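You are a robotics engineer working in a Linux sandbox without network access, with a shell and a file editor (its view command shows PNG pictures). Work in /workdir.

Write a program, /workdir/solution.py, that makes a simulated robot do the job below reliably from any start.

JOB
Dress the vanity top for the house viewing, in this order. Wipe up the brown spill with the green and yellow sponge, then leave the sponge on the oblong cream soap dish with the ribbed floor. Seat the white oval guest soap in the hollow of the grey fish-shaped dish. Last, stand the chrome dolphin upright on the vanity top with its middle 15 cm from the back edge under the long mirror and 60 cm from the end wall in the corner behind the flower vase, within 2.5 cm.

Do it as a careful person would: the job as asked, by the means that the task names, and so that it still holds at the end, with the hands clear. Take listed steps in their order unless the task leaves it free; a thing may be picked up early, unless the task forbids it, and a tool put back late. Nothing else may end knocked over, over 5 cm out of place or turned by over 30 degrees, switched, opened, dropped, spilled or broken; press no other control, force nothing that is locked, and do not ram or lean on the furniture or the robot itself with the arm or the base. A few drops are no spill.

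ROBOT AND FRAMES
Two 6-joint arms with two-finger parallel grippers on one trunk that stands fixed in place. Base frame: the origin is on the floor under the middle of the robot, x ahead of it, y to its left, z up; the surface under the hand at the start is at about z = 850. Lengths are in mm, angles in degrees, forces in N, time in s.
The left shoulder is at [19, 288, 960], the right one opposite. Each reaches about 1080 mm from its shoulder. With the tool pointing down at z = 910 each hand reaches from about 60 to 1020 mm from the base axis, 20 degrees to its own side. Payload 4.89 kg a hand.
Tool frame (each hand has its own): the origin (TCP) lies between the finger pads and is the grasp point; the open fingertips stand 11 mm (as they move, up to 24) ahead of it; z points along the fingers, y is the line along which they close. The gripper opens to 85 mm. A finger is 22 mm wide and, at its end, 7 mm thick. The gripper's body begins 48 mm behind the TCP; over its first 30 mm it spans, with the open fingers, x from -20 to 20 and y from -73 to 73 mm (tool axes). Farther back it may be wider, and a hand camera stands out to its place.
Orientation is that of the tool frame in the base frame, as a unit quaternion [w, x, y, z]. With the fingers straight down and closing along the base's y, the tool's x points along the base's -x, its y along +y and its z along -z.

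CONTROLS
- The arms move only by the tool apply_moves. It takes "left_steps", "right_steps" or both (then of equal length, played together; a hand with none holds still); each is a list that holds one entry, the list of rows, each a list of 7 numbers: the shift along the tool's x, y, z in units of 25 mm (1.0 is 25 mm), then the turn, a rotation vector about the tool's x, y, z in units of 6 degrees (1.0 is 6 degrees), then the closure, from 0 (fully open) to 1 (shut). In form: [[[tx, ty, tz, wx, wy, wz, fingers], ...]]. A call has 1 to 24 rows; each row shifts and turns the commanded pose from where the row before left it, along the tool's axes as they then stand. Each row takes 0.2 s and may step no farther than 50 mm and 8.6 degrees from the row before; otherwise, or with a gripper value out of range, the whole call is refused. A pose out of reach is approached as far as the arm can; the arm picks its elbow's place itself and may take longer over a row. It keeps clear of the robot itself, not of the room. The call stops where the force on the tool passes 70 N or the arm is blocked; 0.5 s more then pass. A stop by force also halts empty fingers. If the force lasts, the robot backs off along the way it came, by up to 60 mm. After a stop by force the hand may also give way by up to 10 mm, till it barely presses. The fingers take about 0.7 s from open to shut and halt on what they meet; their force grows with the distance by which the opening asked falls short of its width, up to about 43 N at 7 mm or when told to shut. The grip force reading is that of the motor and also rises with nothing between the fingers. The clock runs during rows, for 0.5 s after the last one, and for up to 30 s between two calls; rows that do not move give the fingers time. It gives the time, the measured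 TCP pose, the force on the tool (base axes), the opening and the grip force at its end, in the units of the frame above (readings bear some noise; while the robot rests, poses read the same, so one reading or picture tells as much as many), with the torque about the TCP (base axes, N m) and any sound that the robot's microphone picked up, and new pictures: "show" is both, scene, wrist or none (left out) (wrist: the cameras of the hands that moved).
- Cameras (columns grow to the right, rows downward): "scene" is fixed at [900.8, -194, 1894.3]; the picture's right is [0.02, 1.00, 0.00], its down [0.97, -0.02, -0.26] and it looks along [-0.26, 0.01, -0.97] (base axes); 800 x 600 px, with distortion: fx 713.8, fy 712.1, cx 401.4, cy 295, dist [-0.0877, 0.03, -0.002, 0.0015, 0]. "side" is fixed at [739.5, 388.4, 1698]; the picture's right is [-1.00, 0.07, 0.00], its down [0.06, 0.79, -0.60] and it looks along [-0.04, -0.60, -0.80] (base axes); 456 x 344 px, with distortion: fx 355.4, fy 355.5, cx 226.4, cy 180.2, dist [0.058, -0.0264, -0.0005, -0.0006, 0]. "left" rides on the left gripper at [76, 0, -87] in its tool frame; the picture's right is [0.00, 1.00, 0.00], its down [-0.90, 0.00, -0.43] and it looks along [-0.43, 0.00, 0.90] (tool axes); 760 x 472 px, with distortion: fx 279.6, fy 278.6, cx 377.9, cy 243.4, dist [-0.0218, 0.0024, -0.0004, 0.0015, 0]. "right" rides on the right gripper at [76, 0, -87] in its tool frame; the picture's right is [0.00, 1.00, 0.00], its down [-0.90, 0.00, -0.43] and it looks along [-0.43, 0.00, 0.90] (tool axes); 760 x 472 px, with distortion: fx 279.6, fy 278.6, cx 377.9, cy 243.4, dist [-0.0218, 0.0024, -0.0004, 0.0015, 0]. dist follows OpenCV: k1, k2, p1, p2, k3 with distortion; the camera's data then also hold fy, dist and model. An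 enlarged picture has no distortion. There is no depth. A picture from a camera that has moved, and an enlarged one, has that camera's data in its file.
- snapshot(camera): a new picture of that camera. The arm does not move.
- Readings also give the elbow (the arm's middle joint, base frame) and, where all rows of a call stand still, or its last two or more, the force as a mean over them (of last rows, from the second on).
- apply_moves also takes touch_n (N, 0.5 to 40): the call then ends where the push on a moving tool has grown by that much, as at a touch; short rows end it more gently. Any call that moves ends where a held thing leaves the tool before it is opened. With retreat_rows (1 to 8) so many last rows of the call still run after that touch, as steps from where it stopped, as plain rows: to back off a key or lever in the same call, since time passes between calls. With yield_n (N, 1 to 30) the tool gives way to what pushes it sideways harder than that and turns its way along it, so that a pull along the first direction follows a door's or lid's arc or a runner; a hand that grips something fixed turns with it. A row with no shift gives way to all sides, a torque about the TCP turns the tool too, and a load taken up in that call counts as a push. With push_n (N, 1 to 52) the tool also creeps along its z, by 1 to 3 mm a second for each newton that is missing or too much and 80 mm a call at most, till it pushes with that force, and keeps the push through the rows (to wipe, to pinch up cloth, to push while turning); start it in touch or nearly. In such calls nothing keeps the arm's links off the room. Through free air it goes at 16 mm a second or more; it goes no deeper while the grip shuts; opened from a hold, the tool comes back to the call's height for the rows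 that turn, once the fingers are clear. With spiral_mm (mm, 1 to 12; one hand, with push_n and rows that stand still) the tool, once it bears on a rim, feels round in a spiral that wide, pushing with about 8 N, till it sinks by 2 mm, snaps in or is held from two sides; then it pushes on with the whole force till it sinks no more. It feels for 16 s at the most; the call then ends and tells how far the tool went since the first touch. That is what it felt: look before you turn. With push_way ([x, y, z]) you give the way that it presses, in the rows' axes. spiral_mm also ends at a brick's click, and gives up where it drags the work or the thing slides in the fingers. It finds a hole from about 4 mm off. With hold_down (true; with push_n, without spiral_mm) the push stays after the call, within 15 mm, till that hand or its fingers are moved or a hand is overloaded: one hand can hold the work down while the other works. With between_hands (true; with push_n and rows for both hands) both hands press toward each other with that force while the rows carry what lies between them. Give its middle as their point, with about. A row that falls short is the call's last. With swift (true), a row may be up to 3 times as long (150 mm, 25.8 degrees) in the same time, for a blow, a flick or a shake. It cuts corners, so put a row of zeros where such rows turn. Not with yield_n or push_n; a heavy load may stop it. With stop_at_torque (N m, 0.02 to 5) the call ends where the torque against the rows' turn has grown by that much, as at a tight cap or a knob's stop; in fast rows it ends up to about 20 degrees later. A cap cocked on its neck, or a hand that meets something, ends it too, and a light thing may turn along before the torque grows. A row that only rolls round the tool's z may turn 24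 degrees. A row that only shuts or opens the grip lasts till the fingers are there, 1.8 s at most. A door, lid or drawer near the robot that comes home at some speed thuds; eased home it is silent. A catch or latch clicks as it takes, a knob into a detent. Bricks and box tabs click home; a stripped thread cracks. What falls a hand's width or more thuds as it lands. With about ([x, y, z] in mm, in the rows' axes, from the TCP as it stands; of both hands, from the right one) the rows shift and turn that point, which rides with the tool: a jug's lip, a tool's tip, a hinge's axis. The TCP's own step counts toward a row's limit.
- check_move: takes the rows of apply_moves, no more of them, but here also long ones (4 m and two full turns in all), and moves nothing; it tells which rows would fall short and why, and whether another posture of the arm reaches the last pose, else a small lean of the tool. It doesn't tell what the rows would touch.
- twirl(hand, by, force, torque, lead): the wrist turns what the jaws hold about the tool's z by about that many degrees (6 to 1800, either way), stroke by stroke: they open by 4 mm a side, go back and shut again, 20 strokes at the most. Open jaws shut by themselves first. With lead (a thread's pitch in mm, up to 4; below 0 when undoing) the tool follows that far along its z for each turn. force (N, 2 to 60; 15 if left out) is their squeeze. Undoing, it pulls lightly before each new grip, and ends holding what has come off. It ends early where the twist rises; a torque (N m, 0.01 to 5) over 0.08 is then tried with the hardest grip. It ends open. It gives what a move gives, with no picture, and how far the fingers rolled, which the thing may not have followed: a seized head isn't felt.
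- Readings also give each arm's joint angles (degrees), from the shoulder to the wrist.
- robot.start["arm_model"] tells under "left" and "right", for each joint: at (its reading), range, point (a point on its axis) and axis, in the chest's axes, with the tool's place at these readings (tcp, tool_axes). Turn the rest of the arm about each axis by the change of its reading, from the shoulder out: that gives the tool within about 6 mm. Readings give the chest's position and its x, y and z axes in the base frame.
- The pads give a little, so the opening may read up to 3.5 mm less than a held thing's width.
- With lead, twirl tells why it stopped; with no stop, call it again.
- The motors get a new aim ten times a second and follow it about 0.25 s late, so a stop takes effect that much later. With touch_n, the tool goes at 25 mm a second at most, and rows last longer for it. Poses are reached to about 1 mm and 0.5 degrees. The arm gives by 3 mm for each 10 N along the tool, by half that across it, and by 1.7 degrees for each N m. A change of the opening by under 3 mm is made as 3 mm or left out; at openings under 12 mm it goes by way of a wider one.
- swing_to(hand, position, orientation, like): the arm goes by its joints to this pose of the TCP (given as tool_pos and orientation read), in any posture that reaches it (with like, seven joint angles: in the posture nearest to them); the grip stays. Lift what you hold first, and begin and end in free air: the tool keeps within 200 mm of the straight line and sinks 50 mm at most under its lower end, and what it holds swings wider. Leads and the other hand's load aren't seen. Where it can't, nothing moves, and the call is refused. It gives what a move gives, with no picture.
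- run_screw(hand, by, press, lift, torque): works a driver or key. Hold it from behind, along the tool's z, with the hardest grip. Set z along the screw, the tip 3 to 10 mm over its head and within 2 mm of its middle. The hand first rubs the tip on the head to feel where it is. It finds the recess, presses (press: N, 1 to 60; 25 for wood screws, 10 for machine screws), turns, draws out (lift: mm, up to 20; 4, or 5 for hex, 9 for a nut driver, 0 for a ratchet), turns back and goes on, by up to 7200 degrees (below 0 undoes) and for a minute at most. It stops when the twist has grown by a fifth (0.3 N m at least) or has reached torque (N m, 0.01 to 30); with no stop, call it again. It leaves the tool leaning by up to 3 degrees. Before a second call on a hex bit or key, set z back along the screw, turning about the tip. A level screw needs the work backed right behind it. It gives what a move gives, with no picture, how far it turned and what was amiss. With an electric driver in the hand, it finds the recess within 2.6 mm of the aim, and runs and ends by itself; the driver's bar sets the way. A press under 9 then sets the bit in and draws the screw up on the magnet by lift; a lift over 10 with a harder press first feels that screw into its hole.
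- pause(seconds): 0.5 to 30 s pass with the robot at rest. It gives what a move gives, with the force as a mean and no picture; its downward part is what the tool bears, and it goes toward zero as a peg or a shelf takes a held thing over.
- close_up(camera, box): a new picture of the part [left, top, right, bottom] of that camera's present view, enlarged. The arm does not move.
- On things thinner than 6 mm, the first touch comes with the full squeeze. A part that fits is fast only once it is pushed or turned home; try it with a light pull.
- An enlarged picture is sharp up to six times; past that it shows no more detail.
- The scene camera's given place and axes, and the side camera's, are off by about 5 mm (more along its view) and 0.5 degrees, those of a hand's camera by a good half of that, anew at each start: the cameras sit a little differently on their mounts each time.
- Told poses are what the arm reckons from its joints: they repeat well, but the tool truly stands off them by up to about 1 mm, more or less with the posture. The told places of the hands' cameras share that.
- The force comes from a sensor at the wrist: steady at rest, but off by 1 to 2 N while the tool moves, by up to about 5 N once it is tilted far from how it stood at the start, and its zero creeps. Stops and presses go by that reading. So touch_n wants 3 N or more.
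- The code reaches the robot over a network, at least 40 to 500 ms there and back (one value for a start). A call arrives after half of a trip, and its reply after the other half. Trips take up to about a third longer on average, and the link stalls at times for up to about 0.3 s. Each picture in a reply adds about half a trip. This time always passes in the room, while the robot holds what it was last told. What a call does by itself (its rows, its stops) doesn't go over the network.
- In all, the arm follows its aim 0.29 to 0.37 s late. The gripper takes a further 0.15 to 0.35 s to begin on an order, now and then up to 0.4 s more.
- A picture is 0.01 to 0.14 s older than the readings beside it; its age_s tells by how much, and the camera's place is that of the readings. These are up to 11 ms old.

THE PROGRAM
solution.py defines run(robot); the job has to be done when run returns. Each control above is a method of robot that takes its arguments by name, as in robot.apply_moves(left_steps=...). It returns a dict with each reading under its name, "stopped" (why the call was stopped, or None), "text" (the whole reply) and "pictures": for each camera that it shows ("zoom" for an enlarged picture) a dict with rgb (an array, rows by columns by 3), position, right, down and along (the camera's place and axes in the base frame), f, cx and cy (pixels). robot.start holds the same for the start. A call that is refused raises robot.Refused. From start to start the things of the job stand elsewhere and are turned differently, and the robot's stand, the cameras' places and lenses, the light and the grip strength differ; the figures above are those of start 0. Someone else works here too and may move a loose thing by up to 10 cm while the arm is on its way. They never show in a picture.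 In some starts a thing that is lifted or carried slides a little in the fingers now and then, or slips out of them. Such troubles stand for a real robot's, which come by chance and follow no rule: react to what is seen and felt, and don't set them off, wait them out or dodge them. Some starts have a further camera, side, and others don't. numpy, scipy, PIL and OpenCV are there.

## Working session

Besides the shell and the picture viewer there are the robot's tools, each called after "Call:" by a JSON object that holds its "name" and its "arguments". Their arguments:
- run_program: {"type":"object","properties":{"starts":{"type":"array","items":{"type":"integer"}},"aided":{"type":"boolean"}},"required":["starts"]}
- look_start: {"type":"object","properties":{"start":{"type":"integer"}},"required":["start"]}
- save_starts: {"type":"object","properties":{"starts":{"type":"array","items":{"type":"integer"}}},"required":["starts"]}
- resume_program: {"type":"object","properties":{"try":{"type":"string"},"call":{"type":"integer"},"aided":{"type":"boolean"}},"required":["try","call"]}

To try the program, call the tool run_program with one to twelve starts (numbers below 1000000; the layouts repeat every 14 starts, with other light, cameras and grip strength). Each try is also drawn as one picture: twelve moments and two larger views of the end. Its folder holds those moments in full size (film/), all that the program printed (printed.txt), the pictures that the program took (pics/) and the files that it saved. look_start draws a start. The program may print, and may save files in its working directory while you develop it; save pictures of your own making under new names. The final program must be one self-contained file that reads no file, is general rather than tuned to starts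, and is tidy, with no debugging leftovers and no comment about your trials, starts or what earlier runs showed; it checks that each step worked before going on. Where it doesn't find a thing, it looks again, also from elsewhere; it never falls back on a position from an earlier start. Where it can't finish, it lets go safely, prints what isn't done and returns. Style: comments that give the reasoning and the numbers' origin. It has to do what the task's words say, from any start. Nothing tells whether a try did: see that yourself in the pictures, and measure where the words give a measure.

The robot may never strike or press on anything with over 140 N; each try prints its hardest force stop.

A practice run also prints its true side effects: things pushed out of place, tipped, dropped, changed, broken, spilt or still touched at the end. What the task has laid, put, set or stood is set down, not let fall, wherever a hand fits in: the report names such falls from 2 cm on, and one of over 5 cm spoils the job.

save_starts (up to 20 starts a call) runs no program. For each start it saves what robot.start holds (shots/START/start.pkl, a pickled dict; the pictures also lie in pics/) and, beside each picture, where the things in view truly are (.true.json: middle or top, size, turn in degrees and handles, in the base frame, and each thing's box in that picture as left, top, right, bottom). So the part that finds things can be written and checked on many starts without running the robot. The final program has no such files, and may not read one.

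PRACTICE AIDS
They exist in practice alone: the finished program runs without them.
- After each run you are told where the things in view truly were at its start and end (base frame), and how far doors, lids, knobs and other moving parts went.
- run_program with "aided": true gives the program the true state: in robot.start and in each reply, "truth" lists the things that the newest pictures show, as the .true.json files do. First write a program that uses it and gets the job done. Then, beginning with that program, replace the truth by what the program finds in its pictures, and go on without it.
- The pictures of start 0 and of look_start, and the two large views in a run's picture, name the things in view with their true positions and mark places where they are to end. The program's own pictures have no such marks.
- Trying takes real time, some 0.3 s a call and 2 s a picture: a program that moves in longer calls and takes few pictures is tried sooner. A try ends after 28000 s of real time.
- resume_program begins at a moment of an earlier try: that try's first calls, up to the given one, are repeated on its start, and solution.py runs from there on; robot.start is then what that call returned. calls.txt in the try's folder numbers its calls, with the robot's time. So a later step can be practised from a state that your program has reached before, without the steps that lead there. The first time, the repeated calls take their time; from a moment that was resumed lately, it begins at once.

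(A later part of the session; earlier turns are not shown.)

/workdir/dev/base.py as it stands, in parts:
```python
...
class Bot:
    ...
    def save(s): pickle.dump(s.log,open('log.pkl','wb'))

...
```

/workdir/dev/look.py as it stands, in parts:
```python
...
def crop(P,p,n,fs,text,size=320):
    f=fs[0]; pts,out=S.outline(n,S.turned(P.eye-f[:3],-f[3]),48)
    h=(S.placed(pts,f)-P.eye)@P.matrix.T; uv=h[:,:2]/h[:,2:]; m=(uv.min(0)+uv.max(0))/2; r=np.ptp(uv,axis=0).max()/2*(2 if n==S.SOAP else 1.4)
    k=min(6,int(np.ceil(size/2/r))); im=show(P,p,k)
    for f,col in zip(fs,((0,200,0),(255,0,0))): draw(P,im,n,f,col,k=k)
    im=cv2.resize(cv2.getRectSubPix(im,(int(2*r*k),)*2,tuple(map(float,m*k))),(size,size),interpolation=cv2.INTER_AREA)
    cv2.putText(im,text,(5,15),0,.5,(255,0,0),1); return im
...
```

```bash
cd /workdir && md5sum solution.py && wc -l solution.py && ls runs | tail -30 && ls runs/016_start79 runs/016_start79/film
```

```text
d6c092108ed1407d823b1a24b6629798  solution.py
1264 solution.py
011_start65
012_start58
012_start60
012_start63
012_start66
012_start67
012_start68
012_start69
012_start70
013_start64
014_start71
014_start72
014_start73
014_start74
014_start78
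015_start71
015_start74
015_start77
016_start79
016_start80
016_start81
016_start82
016_start83
016_start84
016_start85
016_start86
016_start87
016_start88
016_start89
016_start90
runs/016_start79:
calls.txt
film
film.png
pics
printed.txt
solution.py

runs/016_start79/film:
00_0s.png
01_15s.png
02_47s.png
03_60s.png
04_76s.png
05_89s.png
06_101s.png
07_113s.png
08_132s.png
09_156s.png
10_174s.png
11_186s.png
```

```bash
cd /workdir && python3 -c "
from PIL import Image
import glob
for s in (79,):
    im=Image.open(f'runs/016_start{s}/film.png'); print(im.size)
    for f in sorted(glob.glob(f'runs/016_start{s}/film/*')): print(f, Image.open(f).size)
"; ls runs/016_start79/pics | tail -8; for s in $(seq 79 90); do echo "== $s"; tail -4 runs/016_start$s/printed.txt; cmp runs/016_start$s/solution.py solution.py; done
```

```text
(1280, 1000)
runs/016_start79/film/00_0s.png (640, 400)
runs/016_start79/film/01_15s.png (640, 400)
runs/016_start79/film/02_47s.png (640, 400)
runs/016_start79/film/03_60s.png (640, 400)
runs/016_start79/film/04_76s.png (640, 400)
runs/016_start79/film/05_89s.png (640, 400)
runs/016_start79/film/06_101s.png (640, 400)
runs/016_start79/film/07_113s.png (640, 400)
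runs/016_start79/film/08_132s.png (640, 400)
runs/016_start79/film/09_156s.png (640, 400)
runs/016_start79/film/10_174s.png (640, 400)
runs/016_start79/film/11_186s.png (640, 400)
080_right.json
080_right.png
084_scene.json
084_scene.png
091_right.json
091_right.png
094_scene.json
094_scene.png
== 79
The spill is wiped up, and sponge, soap and dolphin are in their places.
== 80
Looking again, because the guest soap slipped out of the fingers.
The spill is wiped up, and sponge, soap and dolphin are in their places.
== 81
The spill is wiped up, and sponge, soap and dolphin are in their places.
== 82
The spill is wiped up, and sponge, soap and dolphin are in their places.
== 83
The spill is wiped up, and sponge, soap and dolphin are in their places.
== 84
The spill is wiped up, and sponge, soap and dolphin are in their places.
== 85
Looking again, because the guest soap slipped out of the fingers.
Looking again, because the guest soap slipped out of the fingers.
Looking again, because the dolphin slipped out of the fingers.
The spill is wiped up, and sponge, soap and dolphin are in their places.
== 86
The spill is wiped up, and sponge, soap and dolphin are in their places.
== 87
The spill is wiped up, and sponge, soap and dolphin are in their places.
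== 88
The spill is wiped up, and sponge, soap and dolphin are in their places.
== 89
The spill is wiped up, and sponge, soap and dolphin are in their places.
== 90
The spill is wiped up, and sponge, soap and dolphin are in their places.
```

View /workdir/runs/016_start85/film.png

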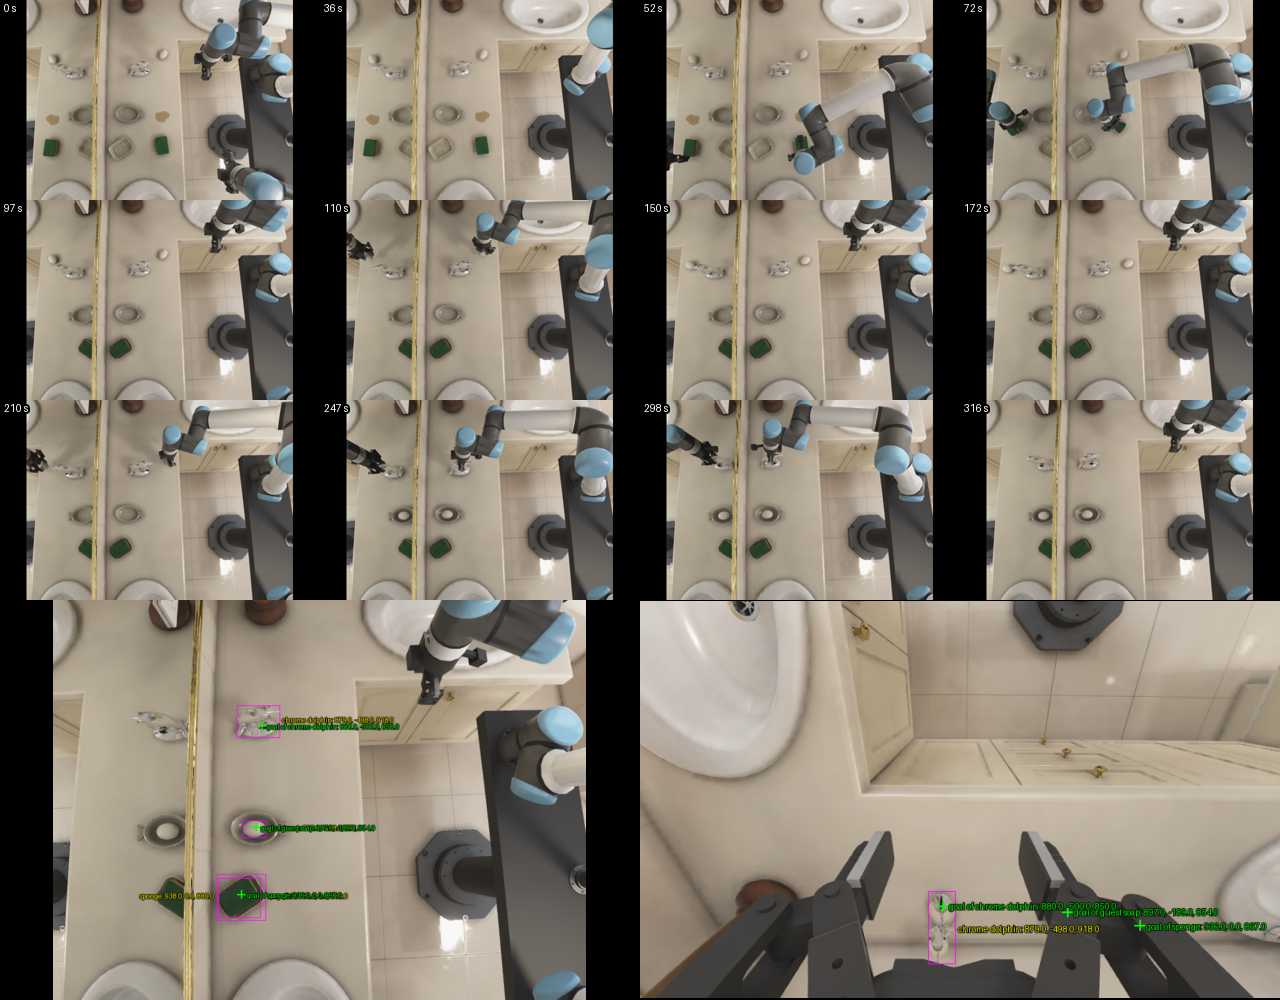

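```bash
cd /workdir && python3 -c "
from PIL import Image, ImageDraw
import glob
for name,rng in (('a',range(79,85)),('b',range(85,91))):
    W=Image.new('RGB',(4*400,3*400))
    for i,s in enumerate(rng):
        fs=sorted(glob.glob(f'runs/016_start{s}/film/*'))
        for j,f in enumerate((fs[0],fs[-1])):
            im=Image.open(f).convert('RGB').crop((150,0,550,400))
            ImageDraw.Draw(im).text((5,5),f'{s} '+('begin','end')[j],fill=(255,0,0))
            W.paste(im,(((i%2)*2+j)*400,(i//2)*400))
    W.save(f'/tmp/end016_{name}.png')
"
```

```text
(no output)
```

View /tmp/end016_a.png

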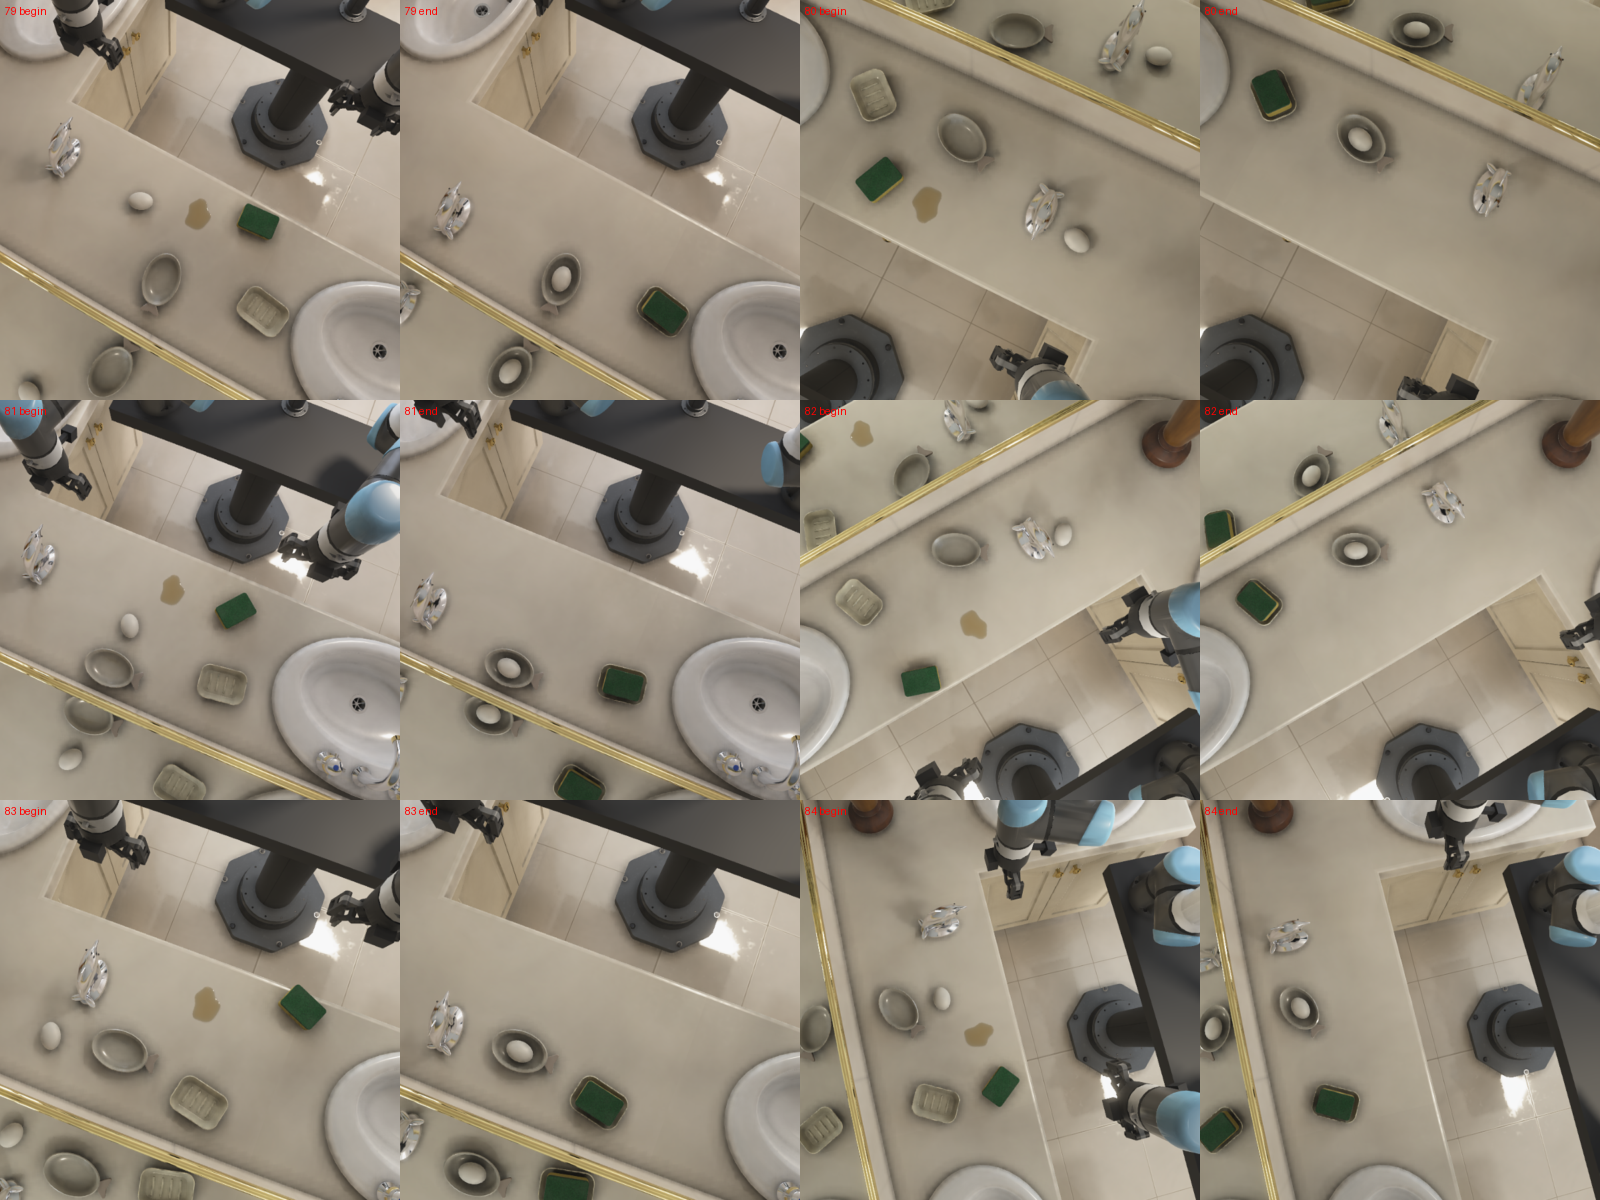

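View /tmp/end016_b.png

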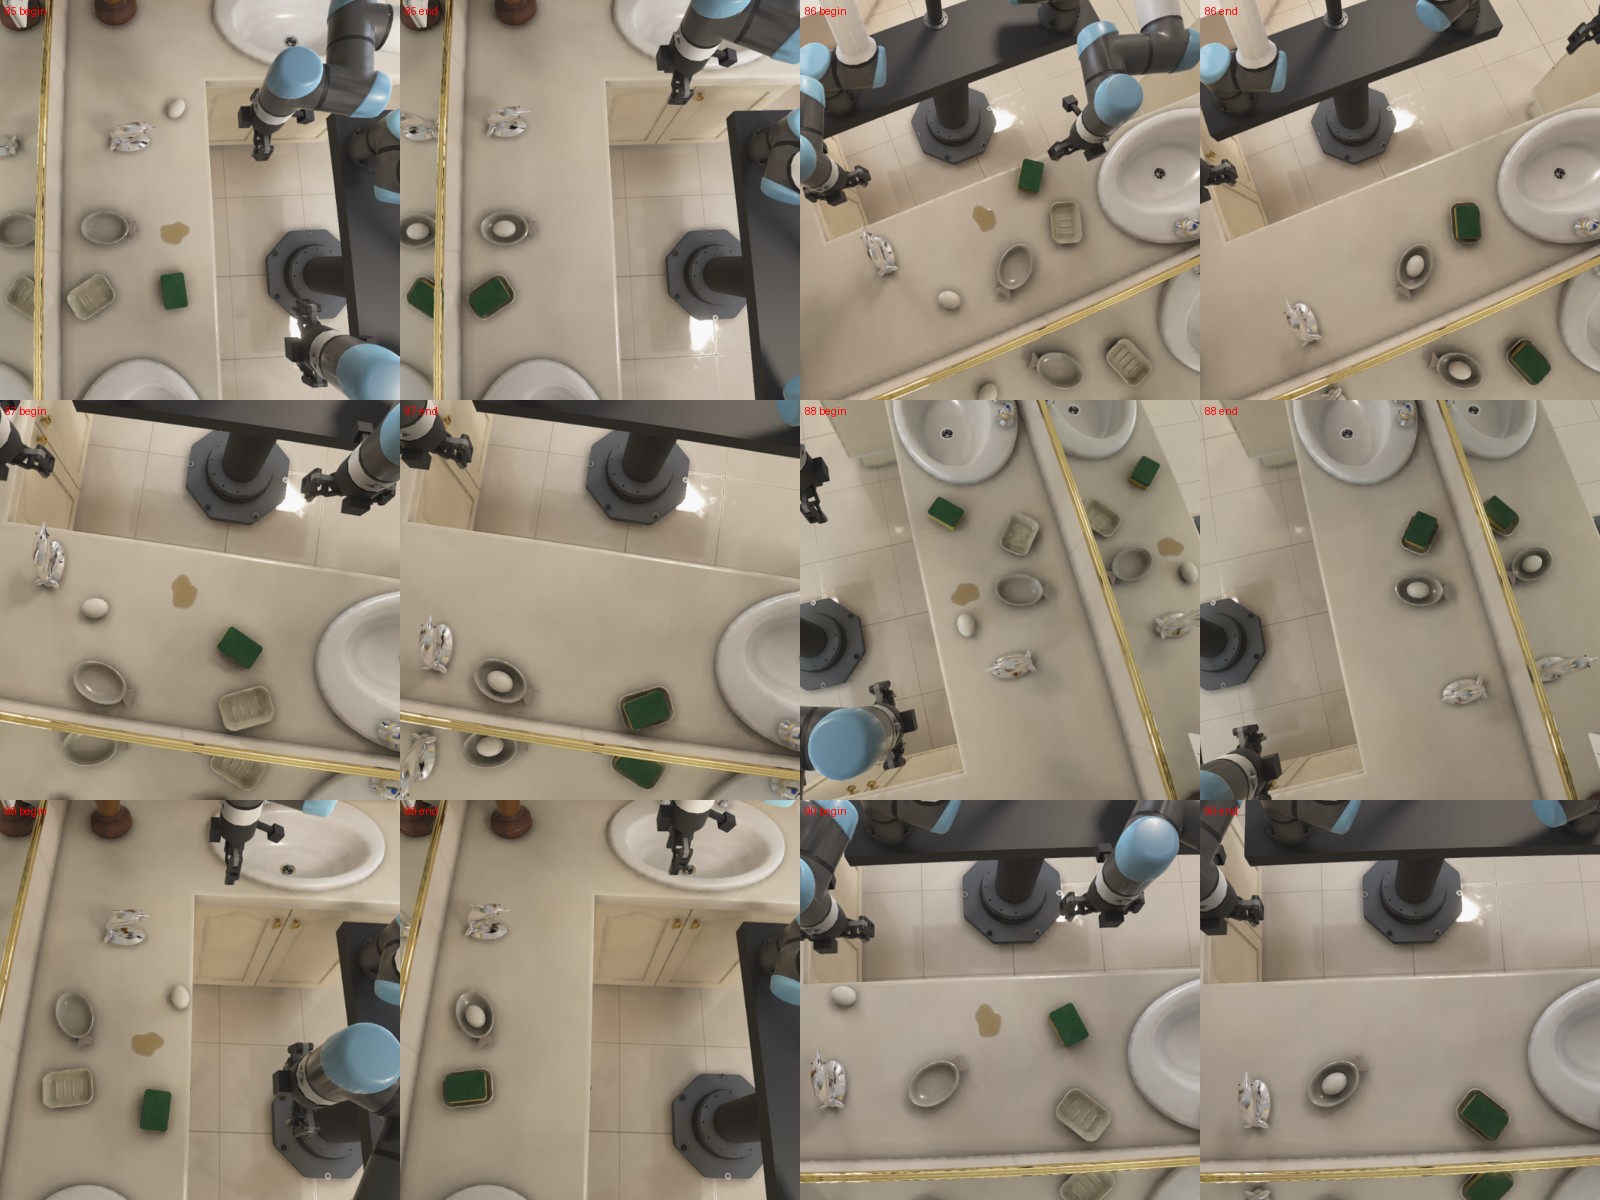

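Call:
{"name": "run_program", "arguments": {"starts": [91,92,93,94,95,96,97,98,99,100,105,106]}}

```text
start 91: the program ran to its end; ended at 160 s after 73 calls; force stops 0; side effects: none; picture: runs/017_start91/film.png
truly, at the start (base frame, mm): sponge middle [830.0, 63.0, 866.0]; soap dish middle [966.0, 7.0, 862.0], turned 94.0 degrees; guest soap middle [673.0, -363.0, 867.0], turned -15.0 degrees; spa dish top [985.0, -277.0, 854.0], turned 40.0 degrees; chrome dolphin middle [823.0, -502.0, 918.0], turned -180.0 degrees; vanity top top [830.0, -250.0, 850.0], turned -180.0 degrees
truly, at the end (base frame, mm): sponge middle [959.0, 6.0, 880.0]; soap dish middle [959.0, 7.0, 862.0], turned 93.0 degrees; guest soap middle [984.0, -277.0, 871.0], turned 35.0 degrees; spa dish top [985.0, -277.0, 854.0], turned 40.0 degrees; chrome dolphin middle [929.0, -500.0, 918.0], turned 178.0 degrees; vanity top top [830.0, -250.0, 850.0], turned -180.0 degrees
truly, parts that move: window basin hot tap turns from 0 (shut) to 90 (open) degrees: 0 at the start, 0 to 0 on the way, 0 at the end; side basin cold tap turns from 0 (shut) to 90 (open) degrees: 0 at the start, 0 to 0 on the way, 0 at the end; vanity top drawer slides from 0 (shut) to 293 (open) mm: 0 at the start, 0 to 0 on the way, 0 at the end
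The spill is wiped up, and sponge, soap and dolphin are in their places.

start 92: the program ran to its end; ended at 1007 s after 307 calls; force stops 0; side effects: none; picture: runs/017_start92/film.png
truly, at the start (base frame, mm): sponge middle [890.0, -87.0, 866.0]; soap dish middle [778.0, 67.0, 862.0], turned 179.0 degrees; guest soap middle [682.0, -422.0, 867.0], turned 101.0 degrees; spa dish top [839.0, -264.0, 854.0], turned -90.0 degrees; chrome dolphin middle [773.0, -520.0, 918.0], turned -180.0 degrees; vanity top top [830.0, -200.0, 850.0], turned -180.0 degrees; fish soap dish middle [839.0, -275.0, 865.0], turned -90.0 degrees
truly, at the end (base frame, mm): sponge middle [779.0, 67.0, 880.0]; soap dish middle [778.0, 67.0, 862.0], turned 179.0 degrees; guest soap middle [709.0, -522.0, 867.0], turned 91.0 degrees; spa dish top [839.0, -264.0, 854.0], turned -90.0 degrees; chrome dolphin middle [775.0, -520.0, 918.0], turned 180.0 degrees; vanity top top [830.0, -200.0, 850.0], turned -180.0 degrees
truly, parts that move: window basin hot tap turns from 0 (shut) to 90 (open) degrees: 0 at the start, 0 to 0 on the way, 0 at the end; left power point switch turns from -10 (shut) to 10 (open) degrees: -10 at the start, -10 to -10 on the way, -10 at the end; vanity top drawer slides from 0 (shut) to 293 (open) mm: 0 at the start, 0 to 0 on the way, 0 at the end; side basin cold tap turns from 0 (shut) to 90 (open) degrees: 0 at the start, 0 to 0 on the way, 0 at the end
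Looking again, because no close view of the fish dish was to be had.
Looking again, because no close view of the fish dish was to be had.
Looking again, because no close view of the fish dish was to be had.
Looking again, because no close view of the fish dish was to be had.
Looking again, because no close view of the fish dish was to be had.
Looking again, because no close view of the fish dish was to be had.
Looking again, because no close view of the fish dish was to be had.
Looking again, because no close view of the fish dish was to be had.
Looking again, because no close view of the fish dish was to be had.
Looking again, because no close view of the fish dish was to be had.
Looking again, because no close view of the fish dish was to be had.
Looking again, because no close view of the fish dish was to be had.
Not done: placing the guest soap, placing the dolphin

start 93: the program ran to its end; ended at 186 s after 73 calls; force stops 0; side effects: none; picture: runs/017_start93/film.png
truly, at the start (base frame, mm): sponge middle [693.0, 25.0, 866.0]; soap dish middle [891.0, 139.0, 862.0], turned 81.0 degrees; guest soap middle [793.0, -271.0, 867.0], turned -67.0 degrees; spa dish top [944.0, -123.0, 854.0], turned 8.0 degrees; chrome dolphin middle [771.0, -515.0, 918.0], turned -180.0 degrees; vanity top top [830.0, -200.0, 850.0], turned -180.0 degrees
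truly, at the end (base frame, mm): sponge middle [890.0, 139.0, 881.0]; soap dish middle [891.0, 139.0, 862.0], turned 81.0 degrees; guest soap middle [944.0, -128.0, 871.0], turned -166.0 degrees; spa dish top [944.0, -125.0, 854.0], turned 8.0 degrees; chrome dolphin middle [928.0, -456.0, 918.0], turned 179.0 degrees; vanity top top [830.0, -200.0, 850.0], turned -180.0 degrees
truly, parts that move: window basin hot tap turns from 0 (shut) to 90 (open) degrees: 0 at the start, 0 to 0 on the way, 0 at the end; left power point switch turns from -10 (shut) to 10 (open) degrees: -10 at the start, -10 to -10 on the way, -10 at the end; vanity top drawer slides from 0 (shut) to 293 (open) mm: 0 at the start, 0 to 0 on the way, 0 at the end; side basin cold tap turns from 0 (shut) to 90 (open) degrees: 0 at the start, 0 to 0 on the way, 0 at the end
The spill is wiped up, and sponge, soap and dolphin are in their places.

start 94: the program ran to its end; ended at 162 s after 74 calls; force stops 0; side effects: none; picture: runs/017_start94/film.png
truly, at the start (base frame, mm): sponge middle [700.0, 0.0, 866.0]; soap dish middle [876.0, 112.0, 862.0], turned -130.0 degrees; guest soap middle [773.0, -467.0, 867.0], turned -107.0 degrees; spa dish top [872.0, -128.0, 854.0], turned -113.0 degrees; chrome dolphin middle [787.0, -368.0, 918.0], turned -180.0 degrees; vanity top top [780.0, -200.0, 850.0], turned -180.0 degrees
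truly, at the end (base frame, mm): sponge middle [875.0, 112.0, 880.0]; soap dish middle [876.0, 112.0, 862.0], turned -130.0 degrees; guest soap middle [868.0, -124.0, 871.0], turned -110.0 degrees; spa dish top [870.0, -126.0, 854.0], turned -110.0 degrees; chrome dolphin middle [881.0, -447.0, 918.0], turned -180.0 degrees; vanity top top [780.0, -200.0, 850.0], turned -180.0 degrees
truly, parts that move: window basin hot tap turns from 0 (shut) to 90 (open) degrees: 0 at the start, 0 to 0 on the way, 0 at the end; vanity top drawer slides from 0 (shut) to 293 (open) mm: 0 at the start, 0 to 0 on the way, 0 at the end; side basin cold tap turns from 0 (shut) to 90 (open) degrees: 0 at the start, 0 to 0 on the way, 0 at the end
The spill is wiped up, and sponge, soap and dolphin are in their places.

start 95: the program ran to its end; ended at 167 s after 83 calls; force stops 0; side effects: none; picture: runs/017_start95/film.png
truly, at the start (base frame, mm): sponge middle [637.0, 58.0, 866.0]; soap dish middle [831.0, 97.0, 862.0], turned 98.0 degrees; guest soap middle [785.0, -187.0, 867.0], turned 33.0 degrees; spa dish top [908.0, -190.0, 854.0], turned 90.0 degrees; chrome dolphin middle [710.0, -488.0, 918.0], turned -180.0 degrees; vanity top top [730.0, -200.0, 850.0], turned -180.0 degrees
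truly, at the end (base frame, mm): sponge middle [831.0, 96.0, 880.0]; soap dish middle [831.0, 97.0, 862.0], turned 98.0 degrees; guest soap middle [908.0, -190.0, 871.0], turned 86.0 degrees; spa dish top [908.0, -190.0, 854.0], turned 90.0 degrees; chrome dolphin middle [827.0, -450.0, 918.0], turned 179.0 degrees; vanity top top [730.0, -200.0, 850.0], turned -180.0 degrees
truly, parts that move: window basin hot tap turns from 0 (shut) to 90 (open) degrees: 0 at the start, 0 to 0 on the way, 0 at the end; left power point switch turns from -10 (shut) to 10 (open) degrees: -10 at the start, -10 to -10 on the way, -10 at the end; vanity top drawer slides from 0 (shut) to 293 (open) mm: 0 at the start, 0 to 0 on the way, 0 at the end; side basin cold tap turns from 0 (shut) to 90 (open) degrees: 0 at the start, 0 to 0 on the way, 0 at the end
The spill is wiped up, and sponge, soap and dolphin are in their places.

start 96: the program ran to its end; ended at 231 s after 96 calls; force stops 0; side effects: none; picture: runs/017_start96/film.png
truly, at the start (base frame, mm): sponge middle [641.0, 73.0, 866.0]; soap dish middle [909.0, 115.0, 862.0], turned -160.0 degrees; guest soap middle [789.0, -460.0, 867.0], turned -44.0 degrees; spa dish top [899.0, -183.0, 854.0], turned -125.0 degrees; chrome dolphin middle [807.0, -377.0, 918.0], turned 180.0 degrees; vanity top top [780.0, -200.0, 850.0], turned 180.0 degrees
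truly, at the end (base frame, mm): sponge middle [909.0, 116.0, 880.0]; soap dish middle [909.0, 115.0, 862.0], turned -160.0 degrees; guest soap middle [900.0, -181.0, 871.0], turned -115.0 degrees; spa dish top [899.0, -183.0, 854.0], turned -125.0 degrees; chrome dolphin middle [879.0, -452.0, 918.0], turned -177.0 degrees; vanity top top [780.0, -200.0, 850.0], turned 180.0 degrees
truly, parts that move: window basin hot tap turns from 0 (shut) to 90 (open) degrees: 0 at the start, 0 to 0 on the way, 0 at the end; vanity top drawer slides from 0 (shut) to 293 (open) mm: 0 at the start, 0 to 0 on the way, 0 at the end; side basin cold tap turns from 0 (shut) to 90 (open) degrees: 0 at the start, 0 to 0 on the way, 0 at the end
Looking again, because the dolphin slid down in the fingers.
The spill is wiped up, and sponge, soap and dolphin are in their places.

start 97: the program ran to its end; ended at 277 s after 116 calls; force stops 0; side effects: none; picture: runs/017_start97/film.png
truly, at the start (base frame, mm): sponge middle [576.0, 92.0, 866.0]; soap dish middle [868.0, -59.0, 862.0], turned 77.0 degrees; guest soap middle [849.0, -438.0, 867.0], turned -157.0 degrees; spa dish top [822.0, -272.0, 854.0], turned 90.0 degrees; chrome dolphin middle [681.0, -395.0, 918.0], turned -180.0 degrees; vanity top top [730.0, -200.0, 850.0], turned -180.0 degrees; left power point switch middle [962.0, -590.0, 1258.0], turned to -10.0 degrees (shut -10.0, open 10.0); right power point switch middle [962.0, -650.0, 1258.0], turned to -10.0 degrees (shut -10.0, open 10.0); fish soap dish middle [822.0, -261.0, 865.0], turned 90.0 degrees
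truly, at the end (base frame, mm): sponge middle [868.0, -59.0, 879.0]; soap dish middle [868.0, -59.0, 862.0], turned 77.0 degrees; guest soap middle [824.0, -271.0, 871.0], turned -100.0 degrees; spa dish top [823.0, -272.0, 854.0], turned 90.0 degrees; chrome dolphin middle [829.0, -447.0, 918.0], turned -180.0 degrees; vanity top top [730.0, -200.0, 850.0], turned -180.0 degrees
truly, parts that move: left power point switch turns from -10 (shut) to 10 (open) degrees: -10 at the start, -10 to -10 on the way, -10 at the end; right power point switch turns from -10 (shut) to 10 (open) degrees: -10 at the start, -10 to -10 on the way, -10 at the end; window basin hot tap turns from 0 (shut) to 90 (open) degrees: 0 at the start, 0 to 0 on the way, 0 at the end; vanity top drawer slides from 0 (shut) to 293 (open) mm: 0 at the start, 0 to 0 on the way, 0 at the end; side basin cold tap turns from 0 (shut) to 90 (open) degrees: 0 at the start, 0 to 0 on the way, 0 at the end
Looking again, because the dolphin slipped out of the fingers.
Looking again, because the dolphin slipped out of the fingers.
The spill is wiped up, and sponge, soap and dolphin are in their places.

start 98: the program ran to its end; ended at 154 s after 73 calls; force stops 0; side effects: none; picture: runs/017_start98/film.png
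truly, at the start (base frame, mm): sponge middle [675.0, 30.0, 866.0]; soap dish middle [858.0, 34.0, 862.0], turned -28.0 degrees; guest soap middle [777.0, -244.0, 867.0], turned 88.0 degrees; spa dish top [901.0, -243.0, 854.0], turned 117.0 degrees; chrome dolphin middle [723.0, -455.0, 918.0], turned -180.0 degrees; vanity top top [780.0, -200.0, 850.0], turned -180.0 degrees
truly, at the end (base frame, mm): sponge middle [858.0, 34.0, 879.0]; soap dish middle [858.0, 34.0, 862.0], turned -28.0 degrees; guest soap middle [902.0, -241.0, 871.0], turned 115.0 degrees; spa dish top [902.0, -243.0, 854.0], turned 117.0 degrees; chrome dolphin middle [879.0, -451.0, 918.0], turned 180.0 degrees; vanity top top [780.0, -200.0, 850.0], turned -180.0 degrees
truly, parts that move: window basin hot tap turns from 0 (shut) to 90 (open) degrees: 0 at the start, 0 to 0 on the way, 0 at the end; vanity top drawer slides from 0 (shut) to 293 (open) mm: 0 at the start, 0 to 0 on the way, 0 at the end; side basin cold tap turns from 0 (shut) to 90 (open) degrees: 0 at the start, 0 to 0 on the way, 0 at the end
The spill is wiped up, and sponge, soap and dolphin are in their places.

start 99: the program ran to its end; ended at 234 s after 94 calls; force stops 0; side effects: none; picture: runs/017_start99/film.png
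truly, at the start (base frame, mm): sponge middle [706.0, -10.0, 866.0]; soap dish middle [936.0, 0.0, 862.0], turned 32.0 degrees; guest soap middle [680.0, -546.0, 867.0], turned 56.0 degrees; spa dish top [896.0, -191.0, 854.0], turned 176.0 degrees; chrome dolphin middle [810.0, -450.0, 918.0], turned 180.0 degrees; vanity top top [780.0, -250.0, 850.0], turned 180.0 degrees; left power point switch middle [1012.0, -640.0, 1258.0], turned to -10.0 degrees (shut -10.0, open 10.0)
truly, at the end (base frame, mm): sponge middle [936.0, 0.0, 880.0]; soap dish middle [936.0, 0.0, 862.0], turned 32.0 degrees; guest soap middle [895.0, -186.0, 871.0], turned -5.0 degrees; spa dish top [896.0, -192.0, 854.0], turned 176.0 degrees; chrome dolphin middle [881.0, -499.0, 918.0], turned -180.0 degrees; vanity top top [780.0, -250.0, 850.0], turned 180.0 degrees
truly, parts that move: left power point switch turns from -10 (shut) to 10 (open) degrees: -10 at the start, -10 to -10 on the way, -10 at the end; window basin hot tap turns from 0 (shut) to 90 (open) degrees: 0 at the start, 0 to 0 on the way, 0 at the end; right power point switch turns from -10 (shut) to 10 (open) degrees: -10 at the start, -10 to -10 on the way, -10 at the end; vanity top drawer slides from 0 (shut) to 293 (open) mm: 0 at the start, 0 to 0 on the way, 0 at the end; side basin cold tap turns from 0 (shut) to 90 (open) degrees: 0 at the start, 0 to 0 on the way, 0 at the end
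Looking again, because the guest soap slipped out of the fingers.
The spill is wiped up, and sponge, soap and dolphin are in their places.

start 100: the program ran to its end; ended at 185 s after 74 calls; force stops 0; side effects: none; picture: runs/017_start100/film.png
truly, at the start (base frame, mm): sponge middle [586.0, 56.0, 866.0]; soap dish middle [756.0, 96.0, 862.0], turned -19.0 degrees; guest soap middle [831.0, -307.0, 867.0], turned 53.0 degrees; spa dish top [817.0, -95.0, 854.0], turned -49.0 degrees; chrome dolphin middle [624.0, -444.0, 918.0], turned -180.0 degrees; vanity top top [730.0, -200.0, 850.0], turned -180.0 degrees; fish soap dish middle [824.0, -103.0, 865.0], turned -49.0 degrees
truly, at the end (base frame, mm): sponge middle [756.0, 96.0, 880.0]; soap dish middle [756.0, 96.0, 862.0], turned -19.0 degrees; guest soap middle [814.0, -92.0, 871.0], turned 131.0 degrees; spa dish top [817.0, -95.0, 854.0], turned -49.0 degrees; chrome dolphin middle [827.0, -450.0, 918.0], turned 180.0 degrees; vanity top top [730.0, -200.0, 850.0], turned -180.0 degrees
truly, parts that move: window basin hot tap turns from 0 (shut) to 90 (open) degrees: 0 at the start, 0 to 0 on the way, 0 at the end; vanity top drawer slides from 0 (shut) to 293 (open) mm: 0 at the start, 0 to 0 on the way, 0 at the end; side basin cold tap turns from 0 (shut) to 90 (open) degrees: 0 at the start, 0 to 0 on the way, 0 at the end
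The spill is wiped up, and sponge, soap and dolphin are in their places.

start 105: the program ran to its end; ended at 639 s after 207 calls; force stops 0; side effects: sponge tipped; picture: runs/017_start105/film.png
truly, at the start (base frame, mm): sponge middle [830.0, 63.0, 866.0]; soap dish middle [966.0, 7.0, 862.0], turned 94.0 degrees; guest soap middle [673.0, -363.0, 867.0], turned -15.0 degrees; spa dish top [985.0, -277.0, 854.0], turned 40.0 degrees; chrome dolphin middle [823.0, -502.0, 918.0], turned -180.0 degrees; vanity top top [830.0, -250.0, 850.0], turned -180.0 degrees
truly, at the end (base frame, mm): sponge middle [882.0, 8.0, 882.0]; soap dish middle [960.0, 7.0, 862.0], turned 92.0 degrees; guest soap middle [673.0, -363.0, 867.0], turned -15.0 degrees; spa dish top [985.0, -277.0, 854.0], turned 40.0 degrees; chrome dolphin middle [823.0, -502.0, 918.0], turned -180.0 degrees; vanity top top [830.0, -250.0, 850.0], turned -180.0 degrees
truly, parts that move: window basin hot tap turns from 0 (shut) to 90 (open) degrees: 0 at the start, 0 to 0 on the way, 0 at the end; left power point switch turns from -10 (shut) to 10 (open) degrees: -10 at the start, -10 to -10 on the way, -10 at the end; side basin cold tap turns from 0 (shut) to 90 (open) degrees: 0 at the start, 0 to 0 on the way, 0 at the end; vanity top drawer slides from 0 (shut) to 293 (open) mm: 0 at the start, 0 to 0 on the way, 0 at the end
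Looking again, because no close view of the sponge was to be had.
Looking again, because no close view of the sponge was to be had.
Looking again, because no close view of the sponge was to be had.
Looking again, because no close view of the sponge was to be had.
Looking again, because no close view of the sponge was to be had.
Looking again, because no close view of the sponge was to be had.
Looking again, because no close view of the sponge was to be had.
Looking again, because no close view of the sponge was to be had.
Looking again, because no close view of the sponge was to be had.
Looking again, because no close view of the sponge was to be had.
Looking again, because no close view of the sponge was to be had.
Looking again, because no close view of the sponge was to be had.
Not done: placing the sponge, placing the guest soap, placing the dolphin

start 106: the program ran to its end; ended at 160 s after 73 calls; force stops 0; side effects: none; picture: runs/017_start106/film.png
truly, at the start (base frame, mm): sponge middle [890.0, -87.0, 866.0]; soap dish middle [778.0, 67.0, 862.0], turned 179.0 degrees; guest soap middle [682.0, -422.0, 867.0], turned 101.0 degrees; spa dish top [839.0, -264.0, 854.0], turned -90.0 degrees; chrome dolphin middle [773.0, -520.0, 918.0], turned -180.0 degrees; vanity top top [830.0, -200.0, 850.0], turned -180.0 degrees
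truly, at the end (base frame, mm): sponge middle [779.0, 67.0, 880.0]; soap dish middle [778.0, 67.0, 862.0], turned 179.0 degrees; guest soap middle [843.0, -265.0, 871.0], turned 96.0 degrees; spa dish top [841.0, -264.0, 854.0], turned -90.0 degrees; chrome dolphin middle [930.0, -451.0, 918.0], turned -179.0 degrees; vanity top top [830.0, -200.0, 850.0], turned -180.0 degrees
truly, parts that move: window basin hot tap turns from 0 (shut) to 90 (open) degrees: 0 at the start, 0 to 0 on the way, 0 at the end; left power point switch turns from -10 (shut) to 10 (open) degrees: -10 at the start, -10 to -10 on the way, -10 at the end; vanity top drawer slides from 0 (shut) to 293 (open) mm: 0 at the start, 0 to 0 on the way, 0 at the end; side basin cold tap turns from 0 (shut) to 90 (open) degrees: 0 at the start, 0 to 0 on the way, 0 at the end
The spill is wiped up, and sponge, soap and dolphin are in their places.
```

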